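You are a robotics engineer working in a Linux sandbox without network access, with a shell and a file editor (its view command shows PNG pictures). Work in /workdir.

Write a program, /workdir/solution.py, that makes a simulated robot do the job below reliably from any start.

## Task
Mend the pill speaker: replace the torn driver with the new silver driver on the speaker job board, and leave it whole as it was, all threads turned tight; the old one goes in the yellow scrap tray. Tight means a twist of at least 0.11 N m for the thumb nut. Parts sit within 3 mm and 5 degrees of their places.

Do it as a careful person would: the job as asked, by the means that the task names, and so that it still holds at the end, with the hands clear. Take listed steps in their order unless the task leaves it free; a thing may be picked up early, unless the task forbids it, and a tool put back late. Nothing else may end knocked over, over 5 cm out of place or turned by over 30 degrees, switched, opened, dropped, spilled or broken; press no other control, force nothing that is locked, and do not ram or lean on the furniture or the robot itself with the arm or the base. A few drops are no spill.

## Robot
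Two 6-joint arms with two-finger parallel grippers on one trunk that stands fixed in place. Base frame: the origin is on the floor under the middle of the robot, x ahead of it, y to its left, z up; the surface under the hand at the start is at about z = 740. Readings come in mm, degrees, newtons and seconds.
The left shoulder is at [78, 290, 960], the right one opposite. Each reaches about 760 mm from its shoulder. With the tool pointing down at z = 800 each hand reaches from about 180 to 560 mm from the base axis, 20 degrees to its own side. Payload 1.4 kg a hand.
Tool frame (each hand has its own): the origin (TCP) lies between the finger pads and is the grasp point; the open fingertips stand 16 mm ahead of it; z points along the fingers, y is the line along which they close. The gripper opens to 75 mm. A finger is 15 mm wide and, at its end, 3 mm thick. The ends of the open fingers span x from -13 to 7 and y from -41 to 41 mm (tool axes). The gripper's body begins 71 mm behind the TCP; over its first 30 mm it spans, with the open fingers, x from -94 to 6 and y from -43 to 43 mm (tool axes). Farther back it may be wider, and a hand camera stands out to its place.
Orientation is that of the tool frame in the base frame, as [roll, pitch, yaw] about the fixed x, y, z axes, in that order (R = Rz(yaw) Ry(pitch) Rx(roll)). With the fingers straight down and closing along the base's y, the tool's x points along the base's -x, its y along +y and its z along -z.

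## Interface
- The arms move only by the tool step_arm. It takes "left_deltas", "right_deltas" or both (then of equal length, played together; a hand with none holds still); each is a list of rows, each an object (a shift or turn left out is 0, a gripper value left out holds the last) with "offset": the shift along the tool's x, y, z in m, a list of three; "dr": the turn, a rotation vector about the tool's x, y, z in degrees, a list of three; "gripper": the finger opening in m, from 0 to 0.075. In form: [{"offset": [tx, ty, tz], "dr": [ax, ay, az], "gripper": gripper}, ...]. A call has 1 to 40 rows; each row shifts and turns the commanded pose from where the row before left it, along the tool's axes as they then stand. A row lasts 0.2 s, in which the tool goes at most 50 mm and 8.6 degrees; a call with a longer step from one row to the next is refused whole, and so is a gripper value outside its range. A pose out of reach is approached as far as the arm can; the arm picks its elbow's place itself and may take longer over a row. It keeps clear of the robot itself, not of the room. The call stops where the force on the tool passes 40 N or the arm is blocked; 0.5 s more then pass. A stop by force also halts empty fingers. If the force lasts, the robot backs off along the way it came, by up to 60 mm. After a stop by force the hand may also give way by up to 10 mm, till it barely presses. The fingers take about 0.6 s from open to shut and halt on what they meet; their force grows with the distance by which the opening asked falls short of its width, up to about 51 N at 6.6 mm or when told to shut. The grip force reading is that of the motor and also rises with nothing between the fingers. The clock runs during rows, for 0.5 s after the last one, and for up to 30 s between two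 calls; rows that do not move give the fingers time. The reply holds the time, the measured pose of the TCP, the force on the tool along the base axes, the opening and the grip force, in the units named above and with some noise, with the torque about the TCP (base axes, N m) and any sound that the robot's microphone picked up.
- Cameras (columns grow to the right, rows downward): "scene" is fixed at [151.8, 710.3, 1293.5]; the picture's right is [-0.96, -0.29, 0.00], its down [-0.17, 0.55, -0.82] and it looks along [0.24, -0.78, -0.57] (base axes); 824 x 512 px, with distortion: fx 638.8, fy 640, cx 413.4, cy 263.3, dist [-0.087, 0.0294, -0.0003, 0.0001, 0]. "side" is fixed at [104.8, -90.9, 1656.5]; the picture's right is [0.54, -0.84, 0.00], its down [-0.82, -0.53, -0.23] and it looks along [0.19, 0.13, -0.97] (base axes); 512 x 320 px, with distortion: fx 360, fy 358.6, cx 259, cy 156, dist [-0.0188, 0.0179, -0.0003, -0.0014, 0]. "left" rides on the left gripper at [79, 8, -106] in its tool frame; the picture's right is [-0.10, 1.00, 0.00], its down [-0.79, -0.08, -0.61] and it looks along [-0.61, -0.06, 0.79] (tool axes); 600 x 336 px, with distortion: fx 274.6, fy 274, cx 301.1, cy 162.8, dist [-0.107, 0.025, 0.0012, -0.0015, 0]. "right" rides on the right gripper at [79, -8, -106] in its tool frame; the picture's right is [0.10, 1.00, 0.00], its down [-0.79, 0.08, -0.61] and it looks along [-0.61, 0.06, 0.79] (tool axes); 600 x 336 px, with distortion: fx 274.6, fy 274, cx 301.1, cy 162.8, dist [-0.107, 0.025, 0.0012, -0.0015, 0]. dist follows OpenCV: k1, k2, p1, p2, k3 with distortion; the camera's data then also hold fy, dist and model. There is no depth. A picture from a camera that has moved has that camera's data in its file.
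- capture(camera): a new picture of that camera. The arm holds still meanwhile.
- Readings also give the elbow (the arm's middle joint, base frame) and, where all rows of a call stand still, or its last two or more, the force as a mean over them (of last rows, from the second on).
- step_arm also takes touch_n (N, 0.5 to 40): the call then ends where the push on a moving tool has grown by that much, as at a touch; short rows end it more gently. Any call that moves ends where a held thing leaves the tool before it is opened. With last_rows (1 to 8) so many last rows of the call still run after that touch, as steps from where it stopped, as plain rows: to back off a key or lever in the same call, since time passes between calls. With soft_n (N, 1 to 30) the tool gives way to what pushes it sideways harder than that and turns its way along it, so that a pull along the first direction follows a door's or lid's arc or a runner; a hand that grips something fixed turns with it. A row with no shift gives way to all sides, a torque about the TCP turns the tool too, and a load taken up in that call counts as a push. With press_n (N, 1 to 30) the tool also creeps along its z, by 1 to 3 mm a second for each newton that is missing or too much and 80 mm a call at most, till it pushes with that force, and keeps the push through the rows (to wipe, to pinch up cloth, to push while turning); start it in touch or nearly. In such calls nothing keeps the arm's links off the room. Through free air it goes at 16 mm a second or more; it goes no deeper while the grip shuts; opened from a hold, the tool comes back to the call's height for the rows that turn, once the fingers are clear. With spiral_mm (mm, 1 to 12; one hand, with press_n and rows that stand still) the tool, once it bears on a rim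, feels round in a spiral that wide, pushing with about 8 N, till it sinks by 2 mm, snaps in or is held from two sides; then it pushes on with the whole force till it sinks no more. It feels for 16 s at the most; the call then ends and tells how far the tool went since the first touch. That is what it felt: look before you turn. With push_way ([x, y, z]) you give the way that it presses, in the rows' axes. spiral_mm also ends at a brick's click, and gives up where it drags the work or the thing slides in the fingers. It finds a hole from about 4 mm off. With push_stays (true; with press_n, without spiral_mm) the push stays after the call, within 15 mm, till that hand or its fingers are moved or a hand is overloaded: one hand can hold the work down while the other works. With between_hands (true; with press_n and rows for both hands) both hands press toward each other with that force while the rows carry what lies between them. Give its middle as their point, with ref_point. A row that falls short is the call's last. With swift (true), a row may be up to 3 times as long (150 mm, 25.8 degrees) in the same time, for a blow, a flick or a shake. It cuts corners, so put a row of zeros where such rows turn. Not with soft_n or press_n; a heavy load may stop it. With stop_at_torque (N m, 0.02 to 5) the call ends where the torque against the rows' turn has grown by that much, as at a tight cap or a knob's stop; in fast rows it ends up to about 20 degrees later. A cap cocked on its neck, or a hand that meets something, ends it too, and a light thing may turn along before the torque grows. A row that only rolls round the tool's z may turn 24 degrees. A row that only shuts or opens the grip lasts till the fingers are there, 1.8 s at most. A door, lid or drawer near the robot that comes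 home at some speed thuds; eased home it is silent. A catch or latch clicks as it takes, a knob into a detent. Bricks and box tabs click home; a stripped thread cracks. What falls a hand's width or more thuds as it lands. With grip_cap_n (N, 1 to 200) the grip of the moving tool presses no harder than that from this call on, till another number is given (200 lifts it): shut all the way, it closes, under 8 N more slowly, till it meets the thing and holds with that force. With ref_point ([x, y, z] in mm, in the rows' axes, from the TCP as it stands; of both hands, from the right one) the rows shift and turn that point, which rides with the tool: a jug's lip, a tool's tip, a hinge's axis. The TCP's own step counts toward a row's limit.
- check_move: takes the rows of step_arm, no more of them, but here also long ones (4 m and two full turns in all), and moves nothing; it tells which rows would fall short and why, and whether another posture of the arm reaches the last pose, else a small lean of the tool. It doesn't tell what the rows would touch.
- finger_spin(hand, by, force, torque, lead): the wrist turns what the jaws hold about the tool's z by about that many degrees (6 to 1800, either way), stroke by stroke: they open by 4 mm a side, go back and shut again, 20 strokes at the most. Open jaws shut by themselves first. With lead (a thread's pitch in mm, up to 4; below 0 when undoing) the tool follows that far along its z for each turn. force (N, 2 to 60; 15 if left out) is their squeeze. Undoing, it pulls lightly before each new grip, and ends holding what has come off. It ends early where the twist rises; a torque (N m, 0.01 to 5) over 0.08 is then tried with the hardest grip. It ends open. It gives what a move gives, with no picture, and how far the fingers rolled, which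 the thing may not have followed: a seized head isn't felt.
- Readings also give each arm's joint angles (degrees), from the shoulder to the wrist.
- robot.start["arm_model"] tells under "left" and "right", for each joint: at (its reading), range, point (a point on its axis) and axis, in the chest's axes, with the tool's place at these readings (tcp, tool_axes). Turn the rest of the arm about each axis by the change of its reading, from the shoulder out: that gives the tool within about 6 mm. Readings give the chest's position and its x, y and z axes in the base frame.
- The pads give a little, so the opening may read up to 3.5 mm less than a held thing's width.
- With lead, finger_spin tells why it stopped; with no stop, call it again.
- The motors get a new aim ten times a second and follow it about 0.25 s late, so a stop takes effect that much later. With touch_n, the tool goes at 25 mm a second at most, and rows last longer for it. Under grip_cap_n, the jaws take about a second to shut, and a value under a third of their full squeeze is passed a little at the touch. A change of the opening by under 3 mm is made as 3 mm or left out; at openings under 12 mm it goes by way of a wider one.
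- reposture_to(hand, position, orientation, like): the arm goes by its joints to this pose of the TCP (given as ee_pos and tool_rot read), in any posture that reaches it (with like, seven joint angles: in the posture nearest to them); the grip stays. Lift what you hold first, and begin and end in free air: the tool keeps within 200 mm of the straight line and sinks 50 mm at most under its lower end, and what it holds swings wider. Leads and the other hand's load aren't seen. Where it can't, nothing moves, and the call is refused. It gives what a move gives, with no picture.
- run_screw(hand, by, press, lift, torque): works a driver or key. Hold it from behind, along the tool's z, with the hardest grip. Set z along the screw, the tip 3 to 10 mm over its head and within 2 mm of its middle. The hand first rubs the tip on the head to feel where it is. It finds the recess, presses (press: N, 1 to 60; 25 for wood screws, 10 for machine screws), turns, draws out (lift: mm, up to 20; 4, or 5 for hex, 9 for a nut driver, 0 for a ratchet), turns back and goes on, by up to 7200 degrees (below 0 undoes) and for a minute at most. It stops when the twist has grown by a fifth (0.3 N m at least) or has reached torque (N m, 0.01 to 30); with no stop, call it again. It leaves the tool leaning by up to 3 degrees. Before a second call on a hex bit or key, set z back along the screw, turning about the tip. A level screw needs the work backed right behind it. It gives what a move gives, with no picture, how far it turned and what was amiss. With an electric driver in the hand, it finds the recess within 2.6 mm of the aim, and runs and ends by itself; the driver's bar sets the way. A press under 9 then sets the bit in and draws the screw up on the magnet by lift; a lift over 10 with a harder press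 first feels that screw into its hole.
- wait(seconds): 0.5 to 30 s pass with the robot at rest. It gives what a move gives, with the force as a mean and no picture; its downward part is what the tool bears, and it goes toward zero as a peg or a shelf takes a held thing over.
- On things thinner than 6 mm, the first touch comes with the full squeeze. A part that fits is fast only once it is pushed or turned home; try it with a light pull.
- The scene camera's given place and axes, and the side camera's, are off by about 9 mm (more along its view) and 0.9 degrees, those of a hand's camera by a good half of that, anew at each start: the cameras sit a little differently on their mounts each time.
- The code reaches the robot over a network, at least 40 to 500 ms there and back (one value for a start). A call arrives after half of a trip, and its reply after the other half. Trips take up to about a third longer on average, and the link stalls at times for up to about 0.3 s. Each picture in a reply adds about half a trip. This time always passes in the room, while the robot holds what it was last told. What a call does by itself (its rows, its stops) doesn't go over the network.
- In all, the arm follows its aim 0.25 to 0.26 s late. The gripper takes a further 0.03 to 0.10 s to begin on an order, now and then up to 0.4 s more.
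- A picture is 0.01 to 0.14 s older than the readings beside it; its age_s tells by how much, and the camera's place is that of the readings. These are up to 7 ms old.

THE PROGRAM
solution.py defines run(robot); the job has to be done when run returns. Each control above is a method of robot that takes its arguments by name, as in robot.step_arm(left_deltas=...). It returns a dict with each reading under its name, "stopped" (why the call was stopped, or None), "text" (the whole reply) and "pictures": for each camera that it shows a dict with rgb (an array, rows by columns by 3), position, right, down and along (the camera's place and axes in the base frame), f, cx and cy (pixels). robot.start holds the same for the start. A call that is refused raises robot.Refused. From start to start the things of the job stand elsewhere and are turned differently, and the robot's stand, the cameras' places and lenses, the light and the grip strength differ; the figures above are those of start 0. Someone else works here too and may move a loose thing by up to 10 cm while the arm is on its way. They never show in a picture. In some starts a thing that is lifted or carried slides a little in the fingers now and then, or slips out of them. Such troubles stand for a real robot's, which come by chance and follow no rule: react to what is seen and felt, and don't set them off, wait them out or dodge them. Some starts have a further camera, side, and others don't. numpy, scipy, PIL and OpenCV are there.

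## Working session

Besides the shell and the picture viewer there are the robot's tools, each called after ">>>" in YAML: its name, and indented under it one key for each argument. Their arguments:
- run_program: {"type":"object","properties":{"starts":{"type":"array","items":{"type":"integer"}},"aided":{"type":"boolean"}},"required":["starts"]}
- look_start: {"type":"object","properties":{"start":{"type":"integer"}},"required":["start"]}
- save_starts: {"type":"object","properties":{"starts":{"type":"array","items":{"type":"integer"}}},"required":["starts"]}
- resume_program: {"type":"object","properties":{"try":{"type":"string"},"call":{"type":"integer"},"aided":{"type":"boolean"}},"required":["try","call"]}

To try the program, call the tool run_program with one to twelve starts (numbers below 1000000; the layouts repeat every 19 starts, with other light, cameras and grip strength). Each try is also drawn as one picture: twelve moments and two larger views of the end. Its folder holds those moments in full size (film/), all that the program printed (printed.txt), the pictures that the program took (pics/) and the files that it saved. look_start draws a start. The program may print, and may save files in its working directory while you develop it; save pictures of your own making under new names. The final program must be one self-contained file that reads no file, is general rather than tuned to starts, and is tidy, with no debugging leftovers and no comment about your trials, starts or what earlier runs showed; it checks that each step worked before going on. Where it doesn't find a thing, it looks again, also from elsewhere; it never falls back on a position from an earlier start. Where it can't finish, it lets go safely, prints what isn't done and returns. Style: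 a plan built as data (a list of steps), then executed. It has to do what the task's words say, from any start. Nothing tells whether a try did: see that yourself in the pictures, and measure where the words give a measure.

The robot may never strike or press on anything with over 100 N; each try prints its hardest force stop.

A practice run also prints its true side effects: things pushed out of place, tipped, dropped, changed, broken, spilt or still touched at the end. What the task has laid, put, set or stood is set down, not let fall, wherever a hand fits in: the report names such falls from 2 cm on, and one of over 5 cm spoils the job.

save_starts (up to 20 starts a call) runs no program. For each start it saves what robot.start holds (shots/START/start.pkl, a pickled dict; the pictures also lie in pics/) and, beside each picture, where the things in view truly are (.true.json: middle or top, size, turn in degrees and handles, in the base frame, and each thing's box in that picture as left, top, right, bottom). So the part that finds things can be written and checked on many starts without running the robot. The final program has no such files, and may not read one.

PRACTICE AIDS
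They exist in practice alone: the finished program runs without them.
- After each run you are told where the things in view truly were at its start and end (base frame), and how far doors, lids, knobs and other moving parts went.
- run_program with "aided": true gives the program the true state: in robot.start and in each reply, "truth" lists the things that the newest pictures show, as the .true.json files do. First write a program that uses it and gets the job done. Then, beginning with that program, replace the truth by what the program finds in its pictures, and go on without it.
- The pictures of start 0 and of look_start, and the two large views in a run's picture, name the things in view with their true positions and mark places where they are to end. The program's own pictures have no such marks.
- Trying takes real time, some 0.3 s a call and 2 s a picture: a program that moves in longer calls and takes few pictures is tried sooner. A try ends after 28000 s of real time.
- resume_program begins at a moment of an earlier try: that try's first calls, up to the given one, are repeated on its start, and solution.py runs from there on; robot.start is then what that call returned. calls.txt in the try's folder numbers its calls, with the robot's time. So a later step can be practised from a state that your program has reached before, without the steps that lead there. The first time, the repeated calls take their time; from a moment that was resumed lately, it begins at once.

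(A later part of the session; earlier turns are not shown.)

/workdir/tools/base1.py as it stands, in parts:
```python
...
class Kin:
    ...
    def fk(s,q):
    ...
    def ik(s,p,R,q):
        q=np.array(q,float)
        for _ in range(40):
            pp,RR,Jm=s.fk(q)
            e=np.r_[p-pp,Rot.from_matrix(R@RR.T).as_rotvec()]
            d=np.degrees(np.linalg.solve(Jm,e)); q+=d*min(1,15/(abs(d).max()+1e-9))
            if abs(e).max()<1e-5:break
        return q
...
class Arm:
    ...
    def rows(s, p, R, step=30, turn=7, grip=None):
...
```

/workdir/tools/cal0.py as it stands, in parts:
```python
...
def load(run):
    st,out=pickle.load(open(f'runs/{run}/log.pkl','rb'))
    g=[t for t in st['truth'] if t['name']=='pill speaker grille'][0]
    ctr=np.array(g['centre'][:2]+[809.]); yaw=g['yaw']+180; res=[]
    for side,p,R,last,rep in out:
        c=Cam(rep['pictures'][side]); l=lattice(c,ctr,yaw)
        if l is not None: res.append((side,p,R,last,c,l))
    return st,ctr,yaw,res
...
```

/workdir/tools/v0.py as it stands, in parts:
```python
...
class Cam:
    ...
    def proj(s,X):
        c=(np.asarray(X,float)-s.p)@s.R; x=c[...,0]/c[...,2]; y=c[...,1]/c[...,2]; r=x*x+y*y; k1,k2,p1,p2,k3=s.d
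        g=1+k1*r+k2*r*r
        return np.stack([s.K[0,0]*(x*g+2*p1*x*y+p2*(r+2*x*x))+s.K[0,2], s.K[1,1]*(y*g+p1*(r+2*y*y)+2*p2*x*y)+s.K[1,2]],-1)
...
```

>>> run_program:
  starts: [0,7,9,1,2,5,11,14]

```text
start 0: the program ran to its end; ended at 31 s after 26 calls; force stops 0; side effects: none; picture: runs/008_start0/film.png
truly, at the start (base frame, mm): pill speaker housing middle [405.0, 91.0, 776.0], turned -109.0 degrees; silver driver middle [323.0, 259.0, 762.0], turned -83.0 degrees; pill speaker grille middle [405.0, 91.0, 790.0], turned -109.0 degrees; yellow scrap tray top [291.0, -118.0, 753.0], turned 148.0 degrees; scrap tray middle [291.0, -118.0, 759.0], turned -32.0 degrees; speaker job board middle [315.0, 46.0, 744.0], turned -89.0 degrees; parts rest middle [220.0, 44.0, 756.0], turned -89.0 degrees; solder reel middle [181.0, -340.0, 754.0], turned -85.0 degrees; speaker leaflet middle [612.0, 61.0, 873.0], turned -90.0 degrees; solder reel middle [181.0, -426.0, 754.0], turned -94.0 degrees; wooden caddy middle [421.0, -430.0, 762.0], turned -90.0 degrees
truly, at the end (base frame, mm): pill speaker housing middle [405.0, 91.0, 776.0], turned -109.0 degrees; silver driver middle [323.0, 259.0, 762.0], turned -83.0 degrees; pill speaker grille middle [405.0, 91.0, 790.0], turned -109.0 degrees; yellow scrap tray top [291.0, -118.0, 753.0], turned 148.0 degrees; scrap tray middle [291.0, -118.0, 759.0], turned -32.0 degrees; solder reel middle [181.0, -340.0, 754.0], turned -85.0 degrees; wooden caddy middle [421.0, -430.0, 762.0], turned -90.0 degrees; speaker job board middle [315.0, 46.0, 744.0], turned -89.0 degrees; solder reel middle [181.0, -426.0, 754.0], turned -94.0 degrees; speaker leaflet middle [612.0, 61.0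, 873.0], turned -90.0 degrees; parts rest middle [220.0, 44.0, 756.0], turned -89.0 degrees

start 7: the program ran to its end; ended at 26 s after 26 calls; force stops 0; side effects: none; picture: runs/008_start7/film.png
truly, at the start (base frame, mm): pill speaker housing middle [375.0, 89.0, 776.0], turned -95.0 degrees; silver driver middle [279.0, 300.0, 762.0], turned -154.0 degrees; pill speaker grille middle [375.0, 89.0, 790.0], turned -95.0 degrees; yellow scrap tray top [298.0, -128.0, 753.0], turned 173.0 degrees; scrap tray middle [298.0, -128.0, 759.0], turned -7.0 degrees; parts rest middle [217.0, 50.0, 756.0], turned -90.0 degrees; speaker job board middle [312.0, 50.0, 744.0], turned -90.0 degrees; solder reel middle [181.0, -340.0, 754.0], turned -85.0 degrees; speaker leaflet middle [611.0, 50.0, 873.0], turned -85.0 degrees; blue cloth middle [597.0, 384.0, 762.0], its own corners [[616.0, 322.0, 741.0], [536.0, 291.0, 758.0], [568.0, 447.0, 741.0], [738.0, 339.0, 760.0]], 19% lying open; solder reel middle [181.0, -426.0, 754.0], turned -94.0 degrees
truly, at the end (base frame, mm): pill speaker housing middle [375.0, 89.0, 776.0], turned -95.0 degrees; silver driver middle [279.0, 300.0, 762.0], turned -154.0 degrees; pill speaker grille middle [375.0, 89.0, 790.0], turned -95.0 degrees; yellow scrap tray top [298.0, -128.0, 753.0], turned 173.0 degrees; scrap tray middle [298.0, -128.0, 759.0], turned -7.0 degrees; solder reel middle [181.0, -340.0, 754.0], turned -85.0 degrees; wooden caddy middle [421.0, -430.0, 762.0], turned -90.0 degrees; solder reel middle [181.0, -426.0, 754.0], turned -94.0 degrees; speaker job board middle [312.0, 50.0, 744.0], turned -90.0 degrees; parts rest middle [217.0, 50.0, 756.0], turned -90.0 degrees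; speaker leaflet middle [611.0, 50.0, 873.0], turned -85.0 degrees; blue cloth middle [597.0, 384.0, 762.0], its own corners [[616.0, 322.0, 741.0], [536.0, 291.0, 758.0], [568.0, 447.0, 741.0], [738.0, 339.0, 760.0]], 19% lying open

start 9: the program ran to its end; ended at 28 s after 26 calls; force stops 0; side effects: none; picture: runs/008_start9/film.png
truly, at the start (base frame, mm): pill speaker housing middle [418.0, 62.0, 776.0], turned -98.0 degrees; silver driver middle [407.0, 256.0, 762.0], turned 23.0 degrees; pill speaker grille middle [418.0, 62.0, 790.0], turned -98.0 degrees; yellow scrap tray top [266.0, -34.0, 753.0], turned 62.0 degrees; speaker job board middle [308.0, 98.0, 744.0], turned -92.0 degrees; parts rest middle [213.0, 102.0, 756.0], turned -92.0 degrees; scrap tray middle [266.0, -34.0, 759.0], turned -118.0 degrees; solder reel middle [181.0, -290.0, 754.0], turned -85.0 degrees; speaker leaflet middle [629.0, 17.0, 873.0], turned -91.0 degrees; solder reel middle [181.0, -376.0, 754.0], turned -94.0 degrees; wooden caddy middle [421.0, -380.0, 762.0], turned -90.0 degrees
truly, at the end (base frame, mm): pill speaker housing middle [418.0, 62.0, 776.0], turned -98.0 degrees; silver driver middle [407.0, 256.0, 762.0], turned 23.0 degrees; pill speaker grille middle [418.0, 62.0, 790.0], turned -98.0 degrees; yellow scrap tray top [266.0, -34.0, 753.0], turned 62.0 degrees; wooden caddy middle [421.0, -380.0, 762.0], turned -90.0 degrees; solder reel middle [181.0, -290.0, 754.0], turned -85.0 degrees; speaker job board middle [308.0, 98.0, 744.0], turned -92.0 degrees; solder reel middle [181.0, -376.0, 754.0], turned -94.0 degrees; parts rest middle [213.0, 102.0, 756.0], turned -92.0 degrees; scrap tray middle [266.0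, -34.0, 759.0], turned -118.0 degrees; flux tin middle [181.0, -460.0, 755.0], turned -90.0 degrees; blue cloth middle [597.0, 434.0, 762.0], its own corners [[616.0, 372.0, 741.0], [536.0, 341.0, 758.0], [568.0, 497.0, 741.0], [738.0, 389.0, 760.0]], 19% lying open; speaker leaflet middle [629.0, 17.0, 873.0], turned -91.0 degrees

start 1: the program ran to its end; ended at 30 s after 26 calls; force stops 0; side effects: none; picture: runs/008_start1/film.png
truly, at the start (base frame, mm): pill speaker housing middle [526.0, 89.0, 776.0], turned -63.0 degrees; silver driver middle [494.0, 327.0, 762.0], turned -148.0 degrees; pill speaker grille middle [526.0, 89.0, 790.0], turned -63.0 degrees; yellow scrap tray top [521.0, -138.0, 753.0], turned 90.0 degrees; parts rest middle [368.0, 98.0, 756.0], turned -90.0 degrees; solder reel middle [331.0, -290.0, 754.0], turned -85.0 degrees; speaker job board middle [463.0, 98.0, 744.0], turned -90.0 degrees; scrap tray middle [521.0, -138.0, 759.0], turned -90.0 degrees; solder reel middle [331.0, -376.0, 754.0], turned -94.0 degrees; flux tin middle [331.0, -460.0, 755.0], turned -90.0 degrees; wooden caddy middle [571.0, -380.0, 762.0], turned -90.0 degrees
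truly, at the end (base frame, mm): pill speaker housing middle [526.0, 89.0, 776.0], turned -63.0 degrees; silver driver middle [494.0, 327.0, 762.0], turned -148.0 degrees; pill speaker grille middle [526.0, 89.0, 790.0], turned -63.0 degrees; yellow scrap tray top [521.0, -138.0, 753.0], turned 90.0 degrees; solder reel middle [331.0, -290.0, 754.0], turned -85.0 degrees; parts rest middle [368.0, 98.0, 756.0], turned -90.0 degrees; solder reel middle [331.0, -376.0, 754.0], turned -94.0 degrees; speaker job board middle [463.0, 98.0, 744.0], turned -90.0 degrees; flux tin middle [331.0, -460.0, 755.0], turned -90.0 degrees; scrap tray middle [521.0, -138.0, 759.0], turned -90.0 degrees; wooden caddy middle [571.0, -380.0, 762.0], turned -90.0 degrees

start 2: the program ran to its end; ended at 36 s after 26 calls; force stops 0; side effects: none; picture: runs/008_start2/film.png
truly, at the start (base frame, mm): pill speaker housing middle [447.0, 82.0, 776.0], turned -104.0 degrees; silver driver middle [300.0, 217.0, 762.0], turned -39.0 degrees; pill speaker grille middle [447.0, 82.0, 790.0], turned -104.0 degrees; yellow scrap tray top [454.0, -115.0, 753.0], turned -135.0 degrees; parts rest middle [264.0, 46.0, 756.0], turned -92.0 degrees; speaker job board middle [359.0, 43.0, 744.0], turned -92.0 degrees; scrap tray middle [454.0, -115.0, 759.0], turned 45.0 degrees; solder reel middle [231.0, -340.0, 754.0], turned -85.0 degrees; solder reel middle [231.0, -426.0, 754.0], turned -94.0 degrees; speaker leaflet middle [677.0, 7.0, 873.0], turned -92.0 degrees
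truly, at the end (base frame, mm): pill speaker housing middle [447.0, 82.0, 776.0], turned -104.0 degrees; silver driver middle [300.0, 217.0, 762.0], turned -39.0 degrees; pill speaker grille middle [447.0, 82.0, 790.0], turned -104.0 degrees; yellow scrap tray top [454.0, -115.0, 753.0], turned -135.0 degrees; solder reel middle [231.0, -340.0, 754.0], turned -85.0 degrees; scrap tray middle [454.0, -115.0, 759.0], turned 45.0 degrees; solder reel middle [231.0, -426.0, 754.0], turned -94.0 degrees; wooden caddy middle [471.0, -430.0, 762.0], turned -90.0 degrees; speaker job board middle [359.0, 43.0, 744.0], turned -92.0 degrees; parts rest middle [264.0, 46.0, 756.0], turned -92.0 degrees; flux tin middle [231.0, -510.0, 755.0], turned -90.0 degrees

start 5: the program ran to its end; ended at 34 s after 26 calls; force stops 0; side effects: none; picture: runs/008_start5/film.png
truly, at the start (base frame, mm): pill speaker housing middle [450.0, 127.0, 776.0], turned -66.0 degrees; silver driver middle [466.0, 360.0, 762.0], turned 80.0 degrees; pill speaker grille middle [450.0, 127.0, 790.0], turned -66.0 degrees; yellow scrap tray top [420.0, -82.0, 753.0], turned 91.0 degrees; scrap tray middle [420.0, -82.0, 759.0], turned -89.0 degrees; solder reel middle [231.0, -240.0, 754.0], turned -85.0 degrees; parts rest middle [261.0, 150.0, 756.0], turned -89.0 degrees; speaker job board middle [356.0, 152.0, 744.0], turned -89.0 degrees; solder reel middle [231.0, -326.0, 754.0], turned -94.0 degrees; wooden caddy middle [471.0, -330.0, 762.0], turned -90.0 degrees; flux tin middle [231.0, -410.0, 755.0], turned -90.0 degrees; speaker leaflet middle [684.0, 19.0, 873.0], turned -91.0 degrees
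truly, at the end (base frame, mm): pill speaker housing middle [450.0, 127.0, 776.0], turned -66.0 degrees; silver driver middle [466.0, 360.0, 762.0], turned 80.0 degrees; pill speaker grille middle [450.0, 127.0, 790.0], turned -66.0 degrees; yellow scrap tray top [420.0, -82.0, 753.0], turned 91.0 degrees; solder reel middle [231.0, -240.0, 754.0], turned -85.0 degrees; solder reel middle [231.0, -326.0, 754.0], turned -94.0 degrees; wooden caddy middle [471.0, -330.0, 762.0], turned -90.0 degrees; speaker job board middle [356.0, 152.0, 744.0], turned -89.0 degrees; parts rest middle [261.0, 150.0, 756.0], turned -89.0 degrees; scrap tray middle [420.0, -82.0, 759.0], turned -89.0 degrees; flux tin middle [231.0, -410.0, 755.0], turned -90.0 degrees

start 11: the program ran to its end; ended at 31 s after 26 calls; force stops 0; side effects: none; picture: runs/008_start11/film.png
truly, at the start (base frame, mm): pill speaker housing middle [402.0, 87.0, 776.0], turned -79.0 degrees; silver driver middle [422.0, 287.0, 762.0], turned -58.0 degrees; pill speaker grille middle [402.0, 87.0, 790.0], turned -79.0 degrees; yellow scrap tray top [433.0, -106.0, 753.0], turned 95.0 degrees; scrap tray middle [433.0, -106.0, 759.0], turned -85.0 degrees; speaker job board middle [362.0, 55.0, 744.0], turned -89.0 degrees; parts rest middle [267.0, 54.0, 756.0], turned -89.0 degrees; solder reel middle [231.0, -340.0, 754.0], turned -85.0 degrees; speaker leaflet middle [657.0, 33.0, 873.0], turned -89.0 degrees; solder reel middle [231.0, -426.0, 754.0], turned -94.0 degrees; wooden caddy middle [471.0, -430.0, 762.0], turned -90.0 degrees; blue cloth middle [647.0, 384.0, 762.0], its own corners [[666.0, 322.0, 741.0], [586.0, 291.0, 758.0], [618.0, 447.0, 741.0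], [788.0, 339.0, 760.0]], 19% lying open; flux tin middle [231.0, -510.0, 755.0], turned -90.0 degrees
truly, at the end (base frame, mm): pill speaker housing middle [402.0, 87.0, 776.0], turned -79.0 degrees; silver driver middle [422.0, 287.0, 762.0], turned -58.0 degrees; pill speaker grille middle [402.0, 87.0, 790.0], turned -79.0 degrees; yellow scrap tray top [433.0, -106.0, 753.0], turned 95.0 degrees; solder reel middle [231.0, -340.0, 754.0], turned -85.0 degrees; scrap tray middle [433.0, -106.0, 759.0], turned -85.0 degrees; solder reel middle [231.0, -426.0, 754.0], turned -94.0 degrees; wooden caddy middle [471.0, -430.0, 762.0], turned -90.0 degrees; speaker job board middle [362.0, 55.0, 744.0], turned -89.0 degrees; parts rest middle [267.0, 54.0, 756.0], turned -89.0 degrees; flux tin middle [231.0, -510.0, 755.0], turned -90.0 degrees

start 14: the program ran to its end; ended at 28 s after 26 calls; force stops 0; side effects: none; picture: runs/008_start14/film.png
truly, at the start (base frame, mm): pill speaker housing middle [473.0, 199.0, 776.0], turned -93.0 degrees; silver driver middle [344.0, 269.0, 762.0], turned 108.0 degrees; pill speaker grille middle [473.0, 199.0, 790.0], turned -93.0 degrees; yellow scrap tray top [364.0, -78.0, 753.0], turned -40.0 degrees; parts rest middle [250.0, 56.0, 756.0], turned -90.0 degrees; scrap tray middle [364.0, -78.0, 759.0], turned 140.0 degrees; speaker job board middle [345.0, 57.0, 744.0], turned -90.0 degrees; solder reel middle [231.0, -340.0, 754.0], turned -85.0 degrees; speaker leaflet middle [649.0, -20.0, 873.0], turned -85.0 degrees
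truly, at the end (base frame, mm): pill speaker housing middle [473.0, 199.0, 776.0], turned -93.0 degrees; silver driver middle [344.0, 269.0, 762.0], turned 108.0 degrees; pill speaker grille middle [473.0, 199.0, 790.0], turned -93.0 degrees; yellow scrap tray top [364.0, -78.0, 753.0], turned -40.0 degrees; solder reel middle [231.0, -340.0, 754.0], turned -85.0 degrees; scrap tray middle [364.0, -78.0, 759.0], turned 140.0 degrees; speaker job board middle [345.0, 57.0, 744.0], turned -90.0 degrees; solder reel middle [231.0, -426.0, 754.0], turned -94.0 degrees; parts rest middle [250.0, 56.0, 756.0], turned -90.0 degrees; wooden caddy middle [471.0, -430.0, 762.0], turned -90.0 degrees; flux tin middle [231.0, -510.0, 755.0], turned -90.0 degrees; blue cloth middle [647.0, 384.0, 762.0], its own corners [[666.0, 322.0, 741.0], [586.0, 291.0, 758.0], [618.0, 447.0, 741.0], [788.0, 339.0, 760.0]], 19% lying open
```

```bash
cd /workdir
cat > tools/fing0.py <<'E'
import sys; sys.path.insert(0,'tools')
from v0 import *
def rpy(a): return Rot.from_euler('xyz',a,degrees=True).as_matrix()
def data():
    D=[]
    for s in (0,7,9,1,2,5,11,14):
        st,out=pickle.load(open(f'runs/008_start{s}/log.pkl','rb'))
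        for side in ('left','right'):
            o=[x for x in out if x[0]==side]; ims=[]
            for k in range(3):
                a,b=o[2*k],o[2*k+1]
                ims.append((b[2][side+'_width'],np.maximum(a[3]['pictures'][side]['rgb'],b[3]['pictures'][side]['rgb'])))
            c=Cam(b[3]['pictures'][side]); mp=np.array(b[2][side+'_ee_pos']); mR=rpy(b[2][side+'_tool_rot'])
            c.p=mR.T@(c.p-mp); c.R=mR.T@c.R
            D.append((s,side,c,ims))
    return D
if __name__=='__main__':
    D=data(); rows=[]
    for s,side,c,ims in D:
        print(s,side,c.p,Rot.from_matrix(c.R).as_rotvec(degrees=True),[w for w,_ in ims],c.K[0,0])
    for s,side,c,ims in D[:8]:
        im=ims[0][1].copy()
        for y in (-37.5,37.5):
            for X in ([7,y,16],[-7,y,16],[0,y,0],[7,y,-50]):
                cv2.circle(im,tuple(int(v) for v in c.proj(X)),2,(255,0,0),-1)
        rows.append(im[90:,60:560,::-1])
    cv2.imwrite('tmp/a.png',np.vstack([np.hstack(rows[i:i+2]) for i in (0,2,4,6)]))
E
python3 tools/fing0.py
```

```text
0 left [  79.16    8.94 -107.34] [-28.48 -31.41  91.74] [75.0, 35.0, 0.0] 274.6
0 right [  78.04   -8.17 -105.36] [-30.57 -27.81  81.1 ] [75.0, 35.0, 0.0] 274.6
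7 left [  79.09    8.72 -107.36] [-28.38 -31.37  91.74] [74.9, 35.0, 0.0] 274.6
7 right [  77.74   -8.75 -105.84] [-30.64 -27.76  81.06] [74.9, 35.0, 0.0] 274.6
9 left [  78.57    8.62 -106.91] [-28.42 -31.5   91.77] [75.0, 35.0, 0.0] 274.6
9 right [  78.01   -8.64 -105.67] [-30.53 -27.86  81.1 ] [75.0, 35.0, 0.0] 274.6
1 left [  79.06    8.26 -107.32] [-28.52 -31.4   91.71] [75.0, 35.0, 0.0] 274.6
1 right [  77.82   -9.03 -105.64] [-30.53 -27.96  80.99] [75.0, 35.0, 0.0] 274.6
2 left [  78.98    8.67 -107.33] [-28.33 -31.48  91.75] [74.9, 35.1, 0.0] 274.6
2 right [  77.98   -8.61 -106.02] [-30.4  -27.81  81.09] [74.9, 35.1, 0.0] 274.6
5 left [  79.17    8.83 -107.24] [-28.4  -31.39  91.74] [75.0, 35.1, 0.0] 274.6
5 right [  77.85   -8.64 -106.01] [-30.45 -27.78  81.09] [75.0, 35.1, 0.0] 274.6
11 left [  79.17    8.76 -107.48] [-28.42 -31.28  91.81] [75.0, 34.9, 0.0] 274.6
11 right [  77.78   -8.9  -105.81] [-30.56 -27.55  81.12] [75.0, 34.9, 0.0] 274.6
14 left [  79.33    8.6  -107.4 ] [-28.52 -31.43  91.69] [74.9, 35.0, 0.0] 274.6
14 right [  78.04   -8.62 -105.94] [-30.48 -27.92  80.99] [74.9, 35.0, 0.0] 274.6
```

View /workdir/tmp/a.png

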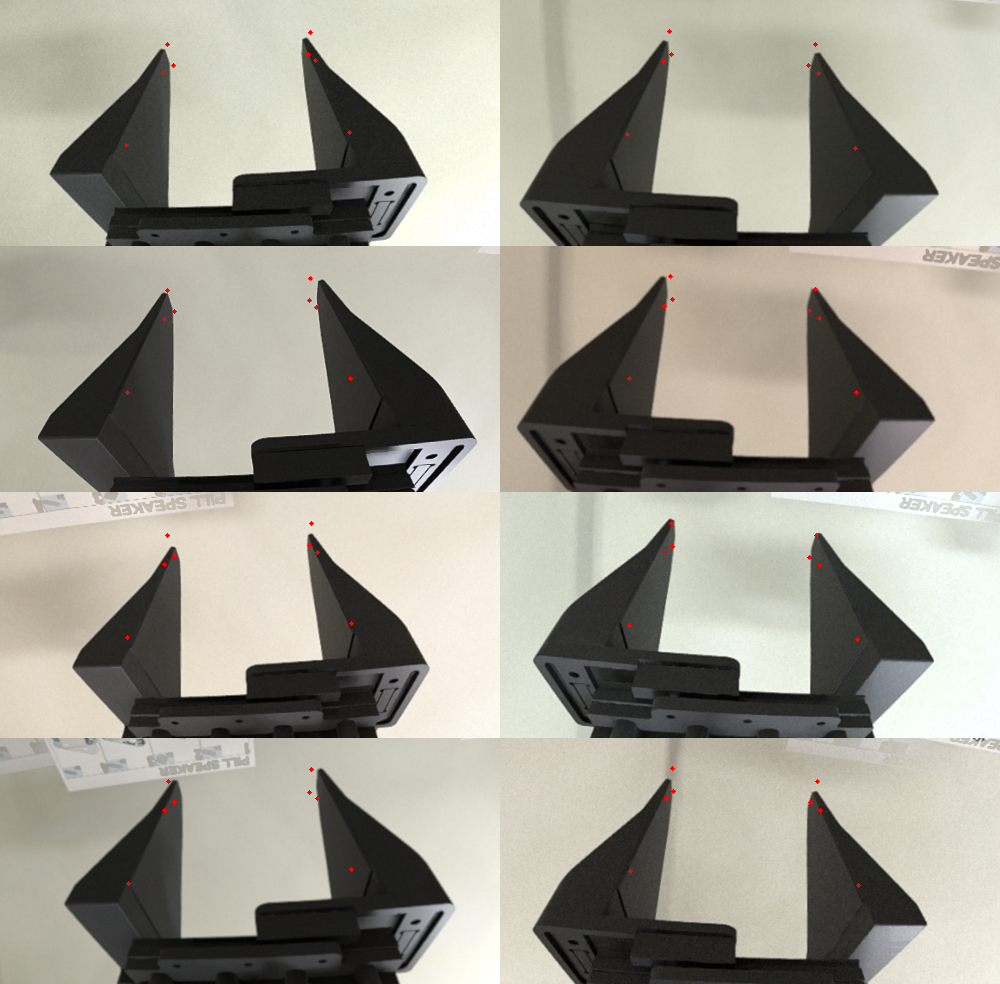

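```bash
cd /workdir; cat > tools/fing1.py <<'E'
import sys; sys.path.insert(0,'tools')
from fing0 import *
from scipy.optimize import least_squares
from scipy.sparse import lil_matrix
import copy
D=data()
# nodes: x, t, z   (from the base's outer side over the tip to the inner back edge)
N0=np.array([[6.5,25,-50],[6.5,7.5,-12],[6.5,2.5,16],[6.5,0,16],[-7,0,16],[-17,0,0],[-30,0.5,-17],[-45,1,-33]],float)
free=np.array([[1,1,1],[1,1,1],[0,1,0],[0,1,0],[1,1,1],[1,1,0],[1,1,0],[1,1,0]],bool)
free[0,2]=False
FR=[np.linspace(.05,.9,10),np.linspace(.1,.88,8),np.array([.5]),np.linspace(.25,.8,4),np.linspace(.2,.9,4),np.linspace(.1,.9,4),np.linspace(.1,.9,4)]
def pts(N,w):
    A=np.vstack([N[i]+f[:,None]*(N[i+1]-N[i]) for i,f in enumerate(FR)]); T=np.vstack([np.tile(N[i+1]-N[i],(len(f),1)) for i,f in enumerate(FR)])
    if w<10: A,T=A[:18],T[:18]
    T=T/np.linalg.norm(T,axis=1)[:,None]
    A=A+[0,w/2,0]; m=np.array([1,-1,1])
    return np.vstack([A,A*m]),np.vstack([T,-T*m])
def cam(c0,x):
    c=copy.copy(c0); c.p=c0.p+x[:3]; c.R=Rot.from_rotvec(x[3:6],degrees=True).as_matrix()@c0.R; return c
def hits(g,uv,n,reach):
    s=np.arange(-reach-2,reach+2.01,.5); P=uv[:,None]+n[:,None]*s[None,:,None]
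    pr=ndi.map_coordinates(g,[P[...,1],P[...,0]],order=1,mode='nearest')
    d=ndi.gaussian_filter1d(pr,1.4,axis=1,order=1)[:,3:-3]; s=s[3:-3]
    i=d[:,1:-1].argmax(1)+1; r=np.arange(len(i)); a,b,c=d[r,i-1],d[r,i],d[r,i+1]
    return s[i]+.25*(a-c)/np.minimum(a-2*b+c,-1e-6),b,(b>=a)&(b>=c)
X=np.zeros((len(D),7)); N=N0.copy()
for it,reach in enumerate((30,20,10,6,4,3,2,2)):
    C=[]
    for k,(s,side,c0,ims) in enumerate(D):
        c=cam(c0,X[k])
        for w,im in ims:
            A,T=pts(N,w); uv=c.proj(A); t=c.proj(A+T*.1)-uv; t/=np.linalg.norm(t,axis=1)[:,None]; n=np.c_[-t[:,1],t[:,0]]
            o,b,ok=hits(im.astype(np.float32).mean(2),uv,n,reach); ok&=b>8
            C.append((k,w,uv+n*o[:,None],n,ok))
    fm=free if it>=2 else free&False
    def un(v):
        M=N.copy(); M[fm]=v[:fm.sum()]; return M,v[fm.sum():].reshape(-1,7)
    def f(v):
        M,Y=un(v); r=[]
        for k,w,h,n,ok in C:
            r.append((((cam(D[k][2],Y[k]).proj(pts(M,w)[0])-h)*n).sum(1)+Y[k,6])*ok)
        return np.concatenate(r+[(Y*[.03,.03,.03,.2,.2,.2,1.5]).ravel(),(M-N0)[fm]*.02])
    v=least_squares(f,np.r_[N[fm],X.ravel()],loss='soft_l1',f_scale=max(.3,reach/10),max_nfev=8).x
    N,X=un(v); r=f(v)[:-(X.size+fm.sum())]; print(it,'rms',np.sqrt((r**2).mean()),np.median(abs(r)),np.mean([c[4].mean() for c in C]))
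print(N); 
for d,x in zip(D,X): print(d[0],d[1],x)
print(X.mean(0),X.std(0))
R=np.array([(((cam(D[k][2],X[k]).proj(pts(N,w)[0])-h)*n).sum(1)+X[k,6])*ok for k,w,h,n,ok in C if w>70]); print(R.mean(0))
pickle.dump((N,X),open('tmp/fing.pkl','wb'))
E
time python3 tools/fing1.py
```

```text
0 rms 1.0667409516562254 0.6050523964674192 0.9692625661375661
1 rms 1.0146564907020126 0.6850919019437225 0.9919642857142857
2 rms 0.48064269852697283 0.27901268472347 0.993154761904762
3 rms 0.43373593702234403 0.2599377149664265 0.9883928571428572
4 rms 0.44157253280131525 0.22427351890973307 0.9901785714285714
5 rms 0.4448574761094002 0.20611405598928148 0.9907738095238097
6 rms 0.44419238915503223 0.20630588929953989 0.9907738095238097
7 rms 0.4442663274063307 0.20611681507072094 0.9907738095238097
[[  8.02  22.2  -50.  ]
 [  7.57   6.48 -11.88]
 [  6.5    2.11  16.  ]
 [  6.5   -0.58  16.  ]
 [ -6.21  -0.16  18.99]
 [-21.02  -0.25   0.  ]
 [-36.84   1.   -17.  ]
 [-50.87   1.91 -33.  ]]
0 left [ 3.89  2.64 -0.47  0.03 -0.47 -0.54 -0.48]
0 right [ 2.31 -0.1   7.01 -0.39 -0.84  0.14 -0.67]
7 left [-3.1  -2.97  9.96 -0.3  -0.94 -0.25 -0.58]
7 right [-1.92  2.02  2.64 -0.43 -0.27  0.33 -0.75]
9 left [ 8.95  0.97 -4.72 -0.05 -0.08  0.62 -0.46]
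9 right [-1.04  0.34 -1.13  0.43 -0.56 -0.15 -0.57]
1 left [ 0.1  -2.68 -1.05  0.55 -0.34 -0.02 -0.71]
1 right [ 5.13  1.05  2.11 -0.15 -0.45  0.07 -0.59]
2 left [-0.85 -0.95  0.55 -0.28 -0.53 -0.04 -0.55]
2 right [-4.36 -0.37  5.36 -0.3  -0.3  -0.33 -0.55]
5 left [ 3.57  1.39  6.12 -0.99 -0.84 -0.22 -0.55]
5 right [-1.41  0.92  9.09 -0.21 -0.29  0.29 -0.48]
11 left [ 2.61 -1.5   8.28 -0.24 -0.53  0.03 -0.55]
11 right [ 3.79 -2.58  1.06  0.13 -0.71  0.32 -0.54]
14 left [ 0.5  -4.08 -1.11 -0.24 -0.61 -0.51 -0.42]
14 right [-2.28  4.01  8.39 -0.03 -0.66  0.32 -0.58]
[ 0.99 -0.12  3.25 -0.15 -0.53  0.   -0.56] [3.42 2.16 4.37 0.34 0.23 0.32 0.09]
[ 0.58  0.19  0.18  0.21  0.17  0.21  0.16  0.16  0.18  0.18  0.26  0.2   0.19  0.16  0.09  0.04  0.04  0.03 -0.01 -0.36 -0.22 -0.08  0.11  0.1  -0.04 -0.17 -0.08  0.06 -0.04 -0.05 -0.08 -0.07 -0.03
 -0.08 -0.    0.64  0.21  0.18  0.19  0.21  0.18  0.2   0.19  0.17  0.2   0.29  0.24  0.21  0.16  0.1   0.08  0.03  0.01 -0.07 -0.39 -0.25 -0.09  0.07  0.   -0.1  -0.18 -0.13  0.03 -0.02 -0.04 -0.04
 -0.06 -0.05 -0.05 -0.03]
real	0m25.943s
user	0m29.894s
sys	0m0.148s
```

```bash
cd /workdir; python3 - <<'E'
import re
s=open('tools/fing1.py').read()
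s=s.replace("N0=np.array([[6.5,25,-50],[6.5,7.5,-12],[6.5,2.5,16],[6.5,0,16],[-7,0,16],[-17,0,0],[-30,0.5,-17],[-45,1,-33]],float)",
"N0=np.array([[6.5,21,-48],[6.5,6.5,-14],[6,2.5,13],[6,0,13],[-7,0,16],[-18,0,0],[-34,0.5,-17],[-48,1,-33]],float)")
s=s.replace("free=np.array([[1,1,1],[1,1,1],[0,1,0],[0,1,0],[1,1,1],[1,1,0],[1,1,0],[1,1,0]],bool)","free=np.array([[1,1,1],[1,1,1],[1,1,1],[1,1,1],[1,1,1],[1,1,0],[1,1,0],[1,1,0]],bool)")
s=s.replace("v=least_squares(f,np.r_[N[fm],X.ravel()],loss='soft_l1',f_scale=max(.3,reach/10),max_nfev=8).x","""v=np.r_[N[fm],X.ravel()]
    for _ in range(3):
        r=f(v); Jm=np.array([(f(v+e*1e-3)-r)/1e-3 for e in np.eye(len(v))]).T
        wt=1/np.sqrt(1+(r/max(.3,reach/10))**2); wt[-(X.size+fm.sum()):]=1
        v=v-np.linalg.lstsq(Jm*wt[:,None],r*wt,rcond=None)[0]""")
s=s.replace("(M-N0)[fm]*.02","(M-N0)[fm]*.01")
s=s.replace("if w>70]); print(R.mean(0))","if w>70]); print(R.mean(0))\nR=np.array([(((cam(D[k][2],X[k]).proj(pts(N,w)[0])-h)*n).sum(1)+X[k,6])*ok for k,w,h,n,ok in C if 30<w<40]); print(R.mean(0))\nR=np.array([(((cam(D[k][2],X[k]).proj(pts(N,w)[0])-h)*n).sum(1)+X[k,6])*ok for k,w,h,n,ok in C if w<10]); print(R.mean(0))")
open('tools/fing1.py','w').write(s)
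E
time python3 tools/fing1.py
```

```text
0 rms 0.9589161909508083 0.4939439032235742 0.9819113756613757
1 rms 0.6130769047060045 0.49893888124560026 0.99375
2 rms 0.41725595994386455 0.23384207304358096 0.9958333333333332
3 rms 0.4384944436421993 0.16877363403439988 0.980952380952381
4 rms 0.4788960980913245 0.11086864999222212 0.8470734126984126
5 rms 0.518998666516089 0.06891940649089519 0.6944113756613758
6 rms 0.38991579733959675 0.04410162870003703 0.6792162698412699
7 rms 0.3825571963682256 0.047804524590550776 0.6783234126984127
[[  7.26  19.52 -48.  ]
 [  7.14  10.55 -26.42]
 [ 14.18   4.57  11.81]
 [ -5.25   5.1   18.51]
 [ -6.63   0.07  13.49]
 [-18.65   0.06   0.  ]
 [-33.59   1.02 -17.  ]
 [-47.87   1.96 -33.  ]]
0 left [ 2.72  2.69 -5.55 -0.03  0.14 -0.49  0.  ]
0 right [ 1.52 -0.16  2.36 -0.34 -0.49  0.09 -0.13]
7 left [-4.21 -2.95  5.07 -0.35 -0.31 -0.21 -0.  ]
7 right [-2.94  2.04 -1.96 -0.37  0.21  0.31 -0.13]
9 left [ 7.97  1.06 -9.75 -0.11  0.4   0.68  0.  ]
9 right [-2.15  0.3  -5.92  0.49 -0.01 -0.2  -0.  ]
1 left [-0.97 -2.66 -5.63  0.48  0.13  0.04 -0.12]
1 right [ 4.26  0.96 -2.51 -0.1  -0.07 -0.01 -0.03]
2 left [-2.06 -0.98 -3.94 -0.32  0.01 -0.03  0.08]
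2 right [-5.27 -0.43  0.74 -0.23  0.12 -0.4   0.05]
5 left [ 2.68  1.47  1.24 -1.04 -0.39 -0.15 -0.04]
5 right [-2.12  0.9   4.45 -0.17  0.02  0.26  0.04]
11 left [ 1.61 -1.43  3.24 -0.29  0.03  0.09 -0.05]
11 right [ 2.49 -2.73 -4.32  0.21  0.05  0.21 -0.08]
14 left [-0.26 -4.04 -5.53 -0.25 -0.36 -0.49  0.12]
14 right [-3.09  4.    3.85  0.01 -0.32  0.29  0.  ]
[ 0.01 -0.12 -1.51 -0.15 -0.05 -0.   -0.02] [3.4  2.16 4.4  0.35 0.24 0.31 0.07]
[ 0.04  0.02  0.04  0.05  0.05  0.05  0.03  0.04  0.03 -0.01  0.    0.    0.    0.    0.    0.    0.    0.    0.    0.03  0.02 -0.01 -0.02  0.03  0.05  0.04  0.01  0.02 -0.02 -0.05 -0.06 -0.01 -0.06
 -0.02 -0.05  0.07  0.05  0.1   0.08  0.04  0.04  0.04  0.04  0.04  0.03  0.    0.    0.    0.    0.    0.   -0.    0.    0.   -0.   -0.03 -0.05 -0.07 -0.03 -0.01 -0.01 -0.01 -0.01  0.01 -0.01 -0.01
 -0.01 -0.02 -0.05 -0.07]
[-1.13 -1.12 -1.1  -1.1  -1.1  -1.06 -1.06 -1.04 -1.02 -1.02  0.    0.    0.    0.    0.    0.    0.    0.    0.   -0.07 -0.05 -0.05 -0.08 -0.03 -0.05 -0.03 -0.04 -0.01 -0.01 -0.04  0.03  0.02  0.06
  0.08  0.03 -1.13 -1.14 -1.11 -1.1  -1.09 -1.06 -1.03 -1.03 -1.04 -1.03  0.    0.    0.    0.    0.    0.    0.    0.    0.   -0.15 -0.19 -0.02 -0.01  0.02  0.    0.02  0.01  0.03  0.02  0.03  0.02
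  0.03  0.09  0.09  0.03]
[ 0.03  0.05  0.04  0.03  0.06  0.05  0.05  0.06  0.07  0.09  0.    0.    0.    0.    0.    0.    0.    0.    0.02  0.04  0.02  0.04  0.06  0.07  0.06  0.05  0.05  0.07  0.    0.    0.    0.    0.
  0.    0.   -0.  ]
real	0m16.620s
user	0m19.446s
sys	0m0.092s
```

```bash
cd /workdir; python3 - <<'E'
s=open('tools/fing1.py').read()
s=s.replace("free=np.array([[1,1,1],[1,1,1],[1,1,1],[1,1,1],[1,1,1],[1,1,0],[1,1,0],[1,1,0]],bool)","free=np.array([[1,1,1],[1,1,1],[1,1,1],[1,0,1],[1,1,1],[1,1,0],[1,1,0],[1,1,0]],bool)")
s=s.replace("for w,im in ims:\n            A,T","for w,im in ims[:2]:\n            A,T")
s=s.replace("(M-N0)[fm]*.01","(M-N0)[fm]*.3")
s=s.replace("(Y*[.03,.03,.03,.2,.2,.2,1.5]).ravel()","((Y+Y.mean(0)*[1,1,1,1,1,1,0]*8)*[.03,.03,.03,.2,.2,.2,1.]).ravel()")
s=s.replace("\nR=np.array([(((cam(D[k][2],X[k]).proj(pts(N,w)[0])-h)*n).sum(1)+X[k,6])*ok for k,w,h,n,ok in C if w<10]); print(R.mean(0))","")
open('tools/fing1.py','w').write(s)
E
time python3 tools/fing1.py
```

```text
0 rms 1.0137423997314086 0.3921997856005036 0.9763392857142859
1 rms 0.49123214171421475 0.3350987820816416 0.9919642857142857
2 rms 0.09499846427099749 0.06035604927583761 0.9946428571428572
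3 rms 0.0988931422322259 0.059780201412523576 0.9910714285714286
4 rms 0.10124821949994817 0.059825404980292846 0.9919642857142857
5 rms 0.0991323985199784 0.06041646435326553 0.9919642857142857
6 rms 0.10022110719267606 0.05963972397074466 0.9919642857142857
7 rms 0.09936455109080507 0.05986230210635088 0.9919642857142857
[[  5.54  22.25 -48.  ]
 [  5.48   7.45 -12.48]
 [  5.35   2.95  13.49]
 [  6.43   0.    14.63]
 [ -5.82   0.08  15.31]
 [-18.78  -0.01   0.  ]
 [-34.52   1.12 -17.  ]
 [-48.89   2.08 -33.  ]]
0 left [ 3.22  3.67 -4.47  0.29 -0.01 -0.33 -0.1 ]
0 right [ 1.77 -0.79  3.24 -0.57 -0.41 -0.02 -0.21]
7 left [-3.87 -2.42  6.24 -0.16 -0.4  -0.09 -0.02]
7 right [-2.83  1.52 -1.26 -0.57  0.3   0.22 -0.23]
9 left [ 8.38  1.94 -8.87  0.17  0.37  0.84 -0.12]
9 right [-1.98 -0.41 -5.15  0.23  0.   -0.31 -0.1 ]
1 left [-0.79 -2.13 -5.07  0.69  0.22  0.11 -0.24]
1 right [ 4.51  0.33 -1.78 -0.32  0.03 -0.11 -0.13]
2 left [-1.84 -0.17 -3.48 -0.07  0.08  0.14 -0.1 ]
2 right [-5.29 -1.23  1.49 -0.53  0.28 -0.55 -0.01]
5 left [ 3.02  2.37  2.27 -0.73 -0.38  0.01 -0.12]
5 right [-2.06  0.23  5.34 -0.4   0.18  0.12  0.01]
11 left [ 2.04 -0.76  4.43 -0.05 -0.09  0.22 -0.09]
11 right [ 3.07 -3.62 -2.95 -0.13 -0.23  0.08 -0.15]
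14 left [-0.33 -3.61 -5.13 -0.11 -0.07 -0.4   0.02]
14 right [-3.03  3.61  4.59 -0.14 -0.13  0.22 -0.04]
[ 0.25 -0.09 -0.66 -0.15 -0.02  0.01 -0.1 ] [3.52 2.2  4.48 0.36 0.24 0.32 0.08]
[ 0.01 -0.02 -0.01  0.01  0.01 -0.05  0.   -0.01 -0.04 -0.01  0.02  0.01  0.01 -0.    0.01 -0.   -0.02 -0.01  0.03 -0.02 -0.04 -0.03  0.02  0.05  0.05  0.01 -0.04  0.05  0.04 -0.02 -0.02  0.   -0.01
 -0.03 -0.03  0.03  0.01  0.02  0.02  0.01  0.01 -0.02  0.03  0.02 -0.02  0.06  0.04  0.05  0.02  0.04  0.01 -0.    0.   -0.03 -0.03 -0.07 -0.03 -0.    0.01 -0.02 -0.06 -0.04  0.03  0.    0.01  0.03
  0.04  0.01  0.03  0.03]
[-0.03 -0.03 -0.03 -0.02 -0.01 -0.05 -0.   -0.02 -0.03  0.01 -0.04 -0.02 -0.03 -0.01  0.01  0.02  0.01  0.02  0.    0.13  0.05  0.04  0.01 -0.05 -0.07 -0.04 -0.04  0.04 -0.01 -0.03 -0.05 -0.05 -0.02
 -0.03 -0.04  0.04  0.01  0.01  0.01  0.02  0.   -0.01  0.02  0.04  0.01 -0.04 -0.05 -0.03 -0.01 -0.01 -0.01 -0.01 -0.04  0.02  0.24  0.11  0.04  0.08 -0.03 -0.02 -0.01  0.02  0.08  0.03  0.02 -0.
 -0.    0.04  0.04  0.02]
real	0m11.334s
user	0m14.186s
sys	0m0.059s
```

```bash
cd /workdir
cat > tools/cal2.py <<'E'
import sys; sys.path.insert(0,'tools')
from cal0 import *
from fing0 import data
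def rpy(a): return Rot.from_euler('xyz',a,degrees=True).as_matrix()
def grav(K,q):
    p,R,Jm=K.fk(q); w=p+R@[-44,0,-110]; return -(Jm[2]+np.cross(Jm[3:].T,w-p)[:,2])/1000*9.81
N,X=pickle.load(open('tmp/fing.pkl','rb')); FD=data()
for run in ('007_start0','007_start7','007_start9'):
    st,ctr,yaw,res=load(run); Rz=Rot.from_euler('z',yaw,degrees=True).as_matrix()
    for side in ('left','right'):
        k=[i for i,d in enumerate(FD) if d[0]==int(run[9:]) and d[1]==side][0]
        pm=FD[k][2].p+X[k,:3]+[-.25,0,.66]; Rm=Rot.from_rotvec(X[k,3:6],degrees=True).as_matrix()@FD[k][2].R
        K=Kin(st['arm_model'][side],np.array(st['chest position']),st['chest axes']); D=[]
        for sd,p,R,last,c,(I,uv) in res:
            if sd!=side: continue
            mp=np.array(last[side+'_ee_pos']);mR=rpy(last[side+'_tool_rot'])
            q=K.ik(mp,mR,np.array(last[side+'_joint angles'])[J]); qc=K.ik(p,R,q)
            XX=np.c_[I*[6,6.42],np.zeros(len(I))]*0.965
            ok,rv,tv=cv2.solvePnP(XX,uv,c.K,c.d); Rc=cv2.Rodrigues(rv)[0].T; pc=-Rc@tv[:,0]
            D.append((q,qc-q,Rc,pc,grav(K,q),None,c))
        print(run,side,len(D))
        def f(x,mode,raw=False):
            r=[]
            for q,lag,Rc,pc,g,_,c in D:
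                qq=q+x[:6]+x[6:12]*g*(mode>1)+x[12:18]*np.clip(lag/0.3,-1,1)*(mode>0)
                p,R,_=K.fk(qq); m=mode>2; Rk=R@Rm@Rot.from_rotvec(x[18:21]*m,degrees=True).as_matrix(); pk=p+R@(pm+x[21:24]*m)
                Rg=Rz@Rot.from_euler('z',x[26],degrees=True).as_matrix(); s=1+x[27]/100
                v=Rk@(-Rc.T@pc*s)+pk-(ctr+[x[24],x[25],0])
                r.append(np.r_[v,Rot.from_matrix(Rk@Rc.T@Rg.T).as_rotvec(degrees=True)*2])
            r=np.array(r)
            if raw: return r*[1,1,1,.5,.5,.5]
            return np.r_[r.ravel(),x[:6]*.1,x[6:18]*0.3,x[18:24]*0.02,x[24:27]*1]
        for mode in range(4 if side=='left' else 3):
            x=least_squares(f,np.zeros(28),args=(mode,)).x
            print(' mode',mode,'rms',np.sqrt((f(x,mode,True)**2).mean(0)),'scale',np.round(x[27],2), 'g',x[24:27])
            if mode>=1: print('   off',x[:6],'comp',x[6:12],'bl',x[12:18],('mount',x[18:24]) if mode==3 else '')
E
python3 tools/cal2.py
```

```text
007_start0 left 30
 mode 0 rms [0.89 1.03 1.04 0.18 0.37 0.14] scale -0.52 g [ 8.27 -4.75 -1.54]
 mode 1 rms [0.76 0.92 1.02 0.17 0.36 0.1 ] scale -0.62 g [ 7.92 -4.55 -1.45]
   off [ 0.91 -1.09  1.95 -4.88 -1.28 -1.67] comp [ 0.  0. -0. -0. -0.  0.] bl [-0.15 -0.02 -0.08 -0.   -0.1  -0.01] 
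 mode 2 rms [0.81 0.71 0.51 0.36 0.47 0.1 ] scale 0.23 g [ 4.26 -2.26 -1.94]
   off [ 0.99 -5.95  5.13 -5.26 -1.16 -2.08] comp [ 0.    0.88 -0.6   0.36  3.12 -0.  ] bl [-0.14 -0.08 -0.08 -0.01 -0.08 -0.  ] 
 mode 3 rms [0.75 0.71 0.5  0.4  0.45 0.1 ] scale 0.12 g [ 4.15 -2.2  -1.85]
   off [ 1.02 -6.26  5.23 -4.85 -1.13 -0.38] comp [ 0.    0.93 -0.76  0.8   3.73 -0.01] bl [-0.14 -0.08 -0.08 -0.02 -0.08  0.  ] ('mount', array([-0.03, -0.96,  1.26, -0.33,  3.6 ,  2.4 ]))
007_start0 right 12
 mode 0 rms [1.28 0.6  0.77 0.15 0.36 0.14] scale -1.44 g [ 1.97  2.25 -0.1 ]
 mode 1 rms [0.96 0.52 0.86 0.15 0.32 0.08] scale -1.03 g [ 1.84  2.09 -0.03]
   off [ 0.34 -0.86  2.34 -2.92 -0.84  0.13] comp [-0.  0. -0.  0. -0. -0.] bl [-0.24 -0.01  0.03  0.   -0.1   0.03] 
 mode 2 rms [0.83 0.57 0.67 0.16 0.31 0.08] scale -0.37 g [1.19 1.34 0.04]
   off [ 0.31 -5.07  4.58 -3.34 -0.94  0.04] comp [-0.    0.77 -0.52  0.65  1.2  -0.  ] bl [-0.24 -0.02  0.01  0.   -0.07  0.02] 
007_start7 left 29
 mode 0 rms [0.86 0.83 1.11 0.22 0.29 0.15] scale -0.94 g [ 6.37 -4.16 -0.62]
 mode 1 rms [0.71 0.76 1.06 0.23 0.29 0.11] scale -1.02 g [ 6.12 -3.99 -0.62]
   off [ 0.55 -1.39  2.52 -4.68 -0.12  5.55] comp [-0. -0. -0. -0. -0.  0.] bl [-0.17  0.01 -0.02 -0.01 -0.13 -0.  ] 
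 mode 2 rms [0.75 0.54 0.54 0.39 0.35 0.1 ] scale 0.11 g [ 2.8  -1.74 -0.76]
   off [ 0.6  -6.03  4.71 -4.8  -0.08  5.47] comp [ 0.    0.9  -0.36  0.65  2.66  0.  ] bl [-0.16 -0.03 -0.02 -0.02 -0.09 -0.  ] 
 mode 3 rms [0.56 0.55 0.5  0.31 0.34 0.12] scale -0.1 g [ 2.58 -1.42 -1.71]
   off [ 0.48 -6.58  4.67 -4.94 -0.15  0.9 ] comp [-0.    0.99 -0.22  0.58  2.71  0.  ] bl [-0.17 -0.05 -0.05  0.   -0.09  0.  ] ('mount', array([-0.02,  2.23, -2.66, -0.01, -9.13,  0.47]))
007_start7 right 12
 mode 0 rms [1.04 0.76 1.04 0.21 0.29 0.15] scale -0.82 g [-0.43 -0.46 -0.42]
 mode 1 rms [0.52 0.26 0.69 0.19 0.19 0.07] scale -0.96 g [-0.49 -0.58 -0.12]
   off [-0.51  0.58  0.19  0.42  0.07 -0.55] comp [ 0.  0. -0. -0.  0.  0.] bl [-0.19 -0.13 -0.11 -0.05 -0.06 -0.09] 
 mode 2 rms [0.45 0.28 0.64 0.18 0.19 0.07] scale -1.13 g [-0.24 -0.29 -0.04]
   off [-0.51  1.8   0.21  0.34  0.09 -0.64] comp [ 0.   -0.22 -0.14  1.27 -0.49  0.  ] bl [-0.19 -0.13 -0.13 -0.06 -0.08 -0.11] 
007_start9 left 30
 mode 0 rms [1.01 0.8  0.92 0.28 0.26 0.15] scale -0.81 g [-4.8   2.99  1.26]
 mode 1 rms [0.73 0.74 0.65 0.24 0.24 0.09] scale -0.7 g [-4.2   2.63  1.06]
   off [-0.66  0.77 -0.12  1.94  0.68  0.52] comp [ 0. -0. -0. -0.  0. -0.] bl [-0.19 -0.07  0.05 -0.07 -0.03 -0.05] 
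 mode 2 rms [0.56 0.67 0.58 0.23 0.26 0.1 ] scale -1.03 g [-2.3   1.31  1.39]
   off [-0.66  3.54 -0.31  2.22  0.69  0.85] comp [-0.   -0.49 -0.36  1.3  -1.23 -0.  ] bl [-0.18 -0.05  0.02 -0.05 -0.03 -0.06] 
 mode 3 rms [0.56 0.57 0.52 0.21 0.22 0.1 ] scale -0.3 g [-2.09  1.28  0.68]
   off [-0.74  3.12 -0.57  2.21  0.64  0.09] comp [-0.   -0.44 -0.25  1.36 -0.76 -0.  ] bl [-0.18 -0.06  0.01 -0.06 -0.03 -0.06] ('mount', array([ 0.26, -0.02,  0.04, -0.1 , -0.95, -0.51]))
007_start9 right 12
 mode 0 rms [0.87 0.77 0.54 0.21 0.19 0.14] scale -1.34 g [-0.71 -0.68 -0.22]
 mode 1 rms [0.64 0.37 0.39 0.2  0.16 0.09] scale -1.35 g [-0.64 -0.63 -0.12]
   off [-0.76  1.28 -1.14  1.47 -0.74 -0.28] comp [-0.  0.  0.  0.  0.  0.] bl [-0.15 -0.05 -0.02 -0.04 -0.03 -0.03] 
 mode 2 rms [0.54 0.4  0.31 0.18 0.16 0.09] scale -1.5 g [-0.46 -0.44 -0.13]
   off [-0.77  2.89 -2.45  1.59 -0.75 -0.28] comp [ 0.   -0.28  0.33  0.71  0.41  0.  ] bl [-0.15 -0.05 -0.02 -0.02 -0.02 -0.03] 
```

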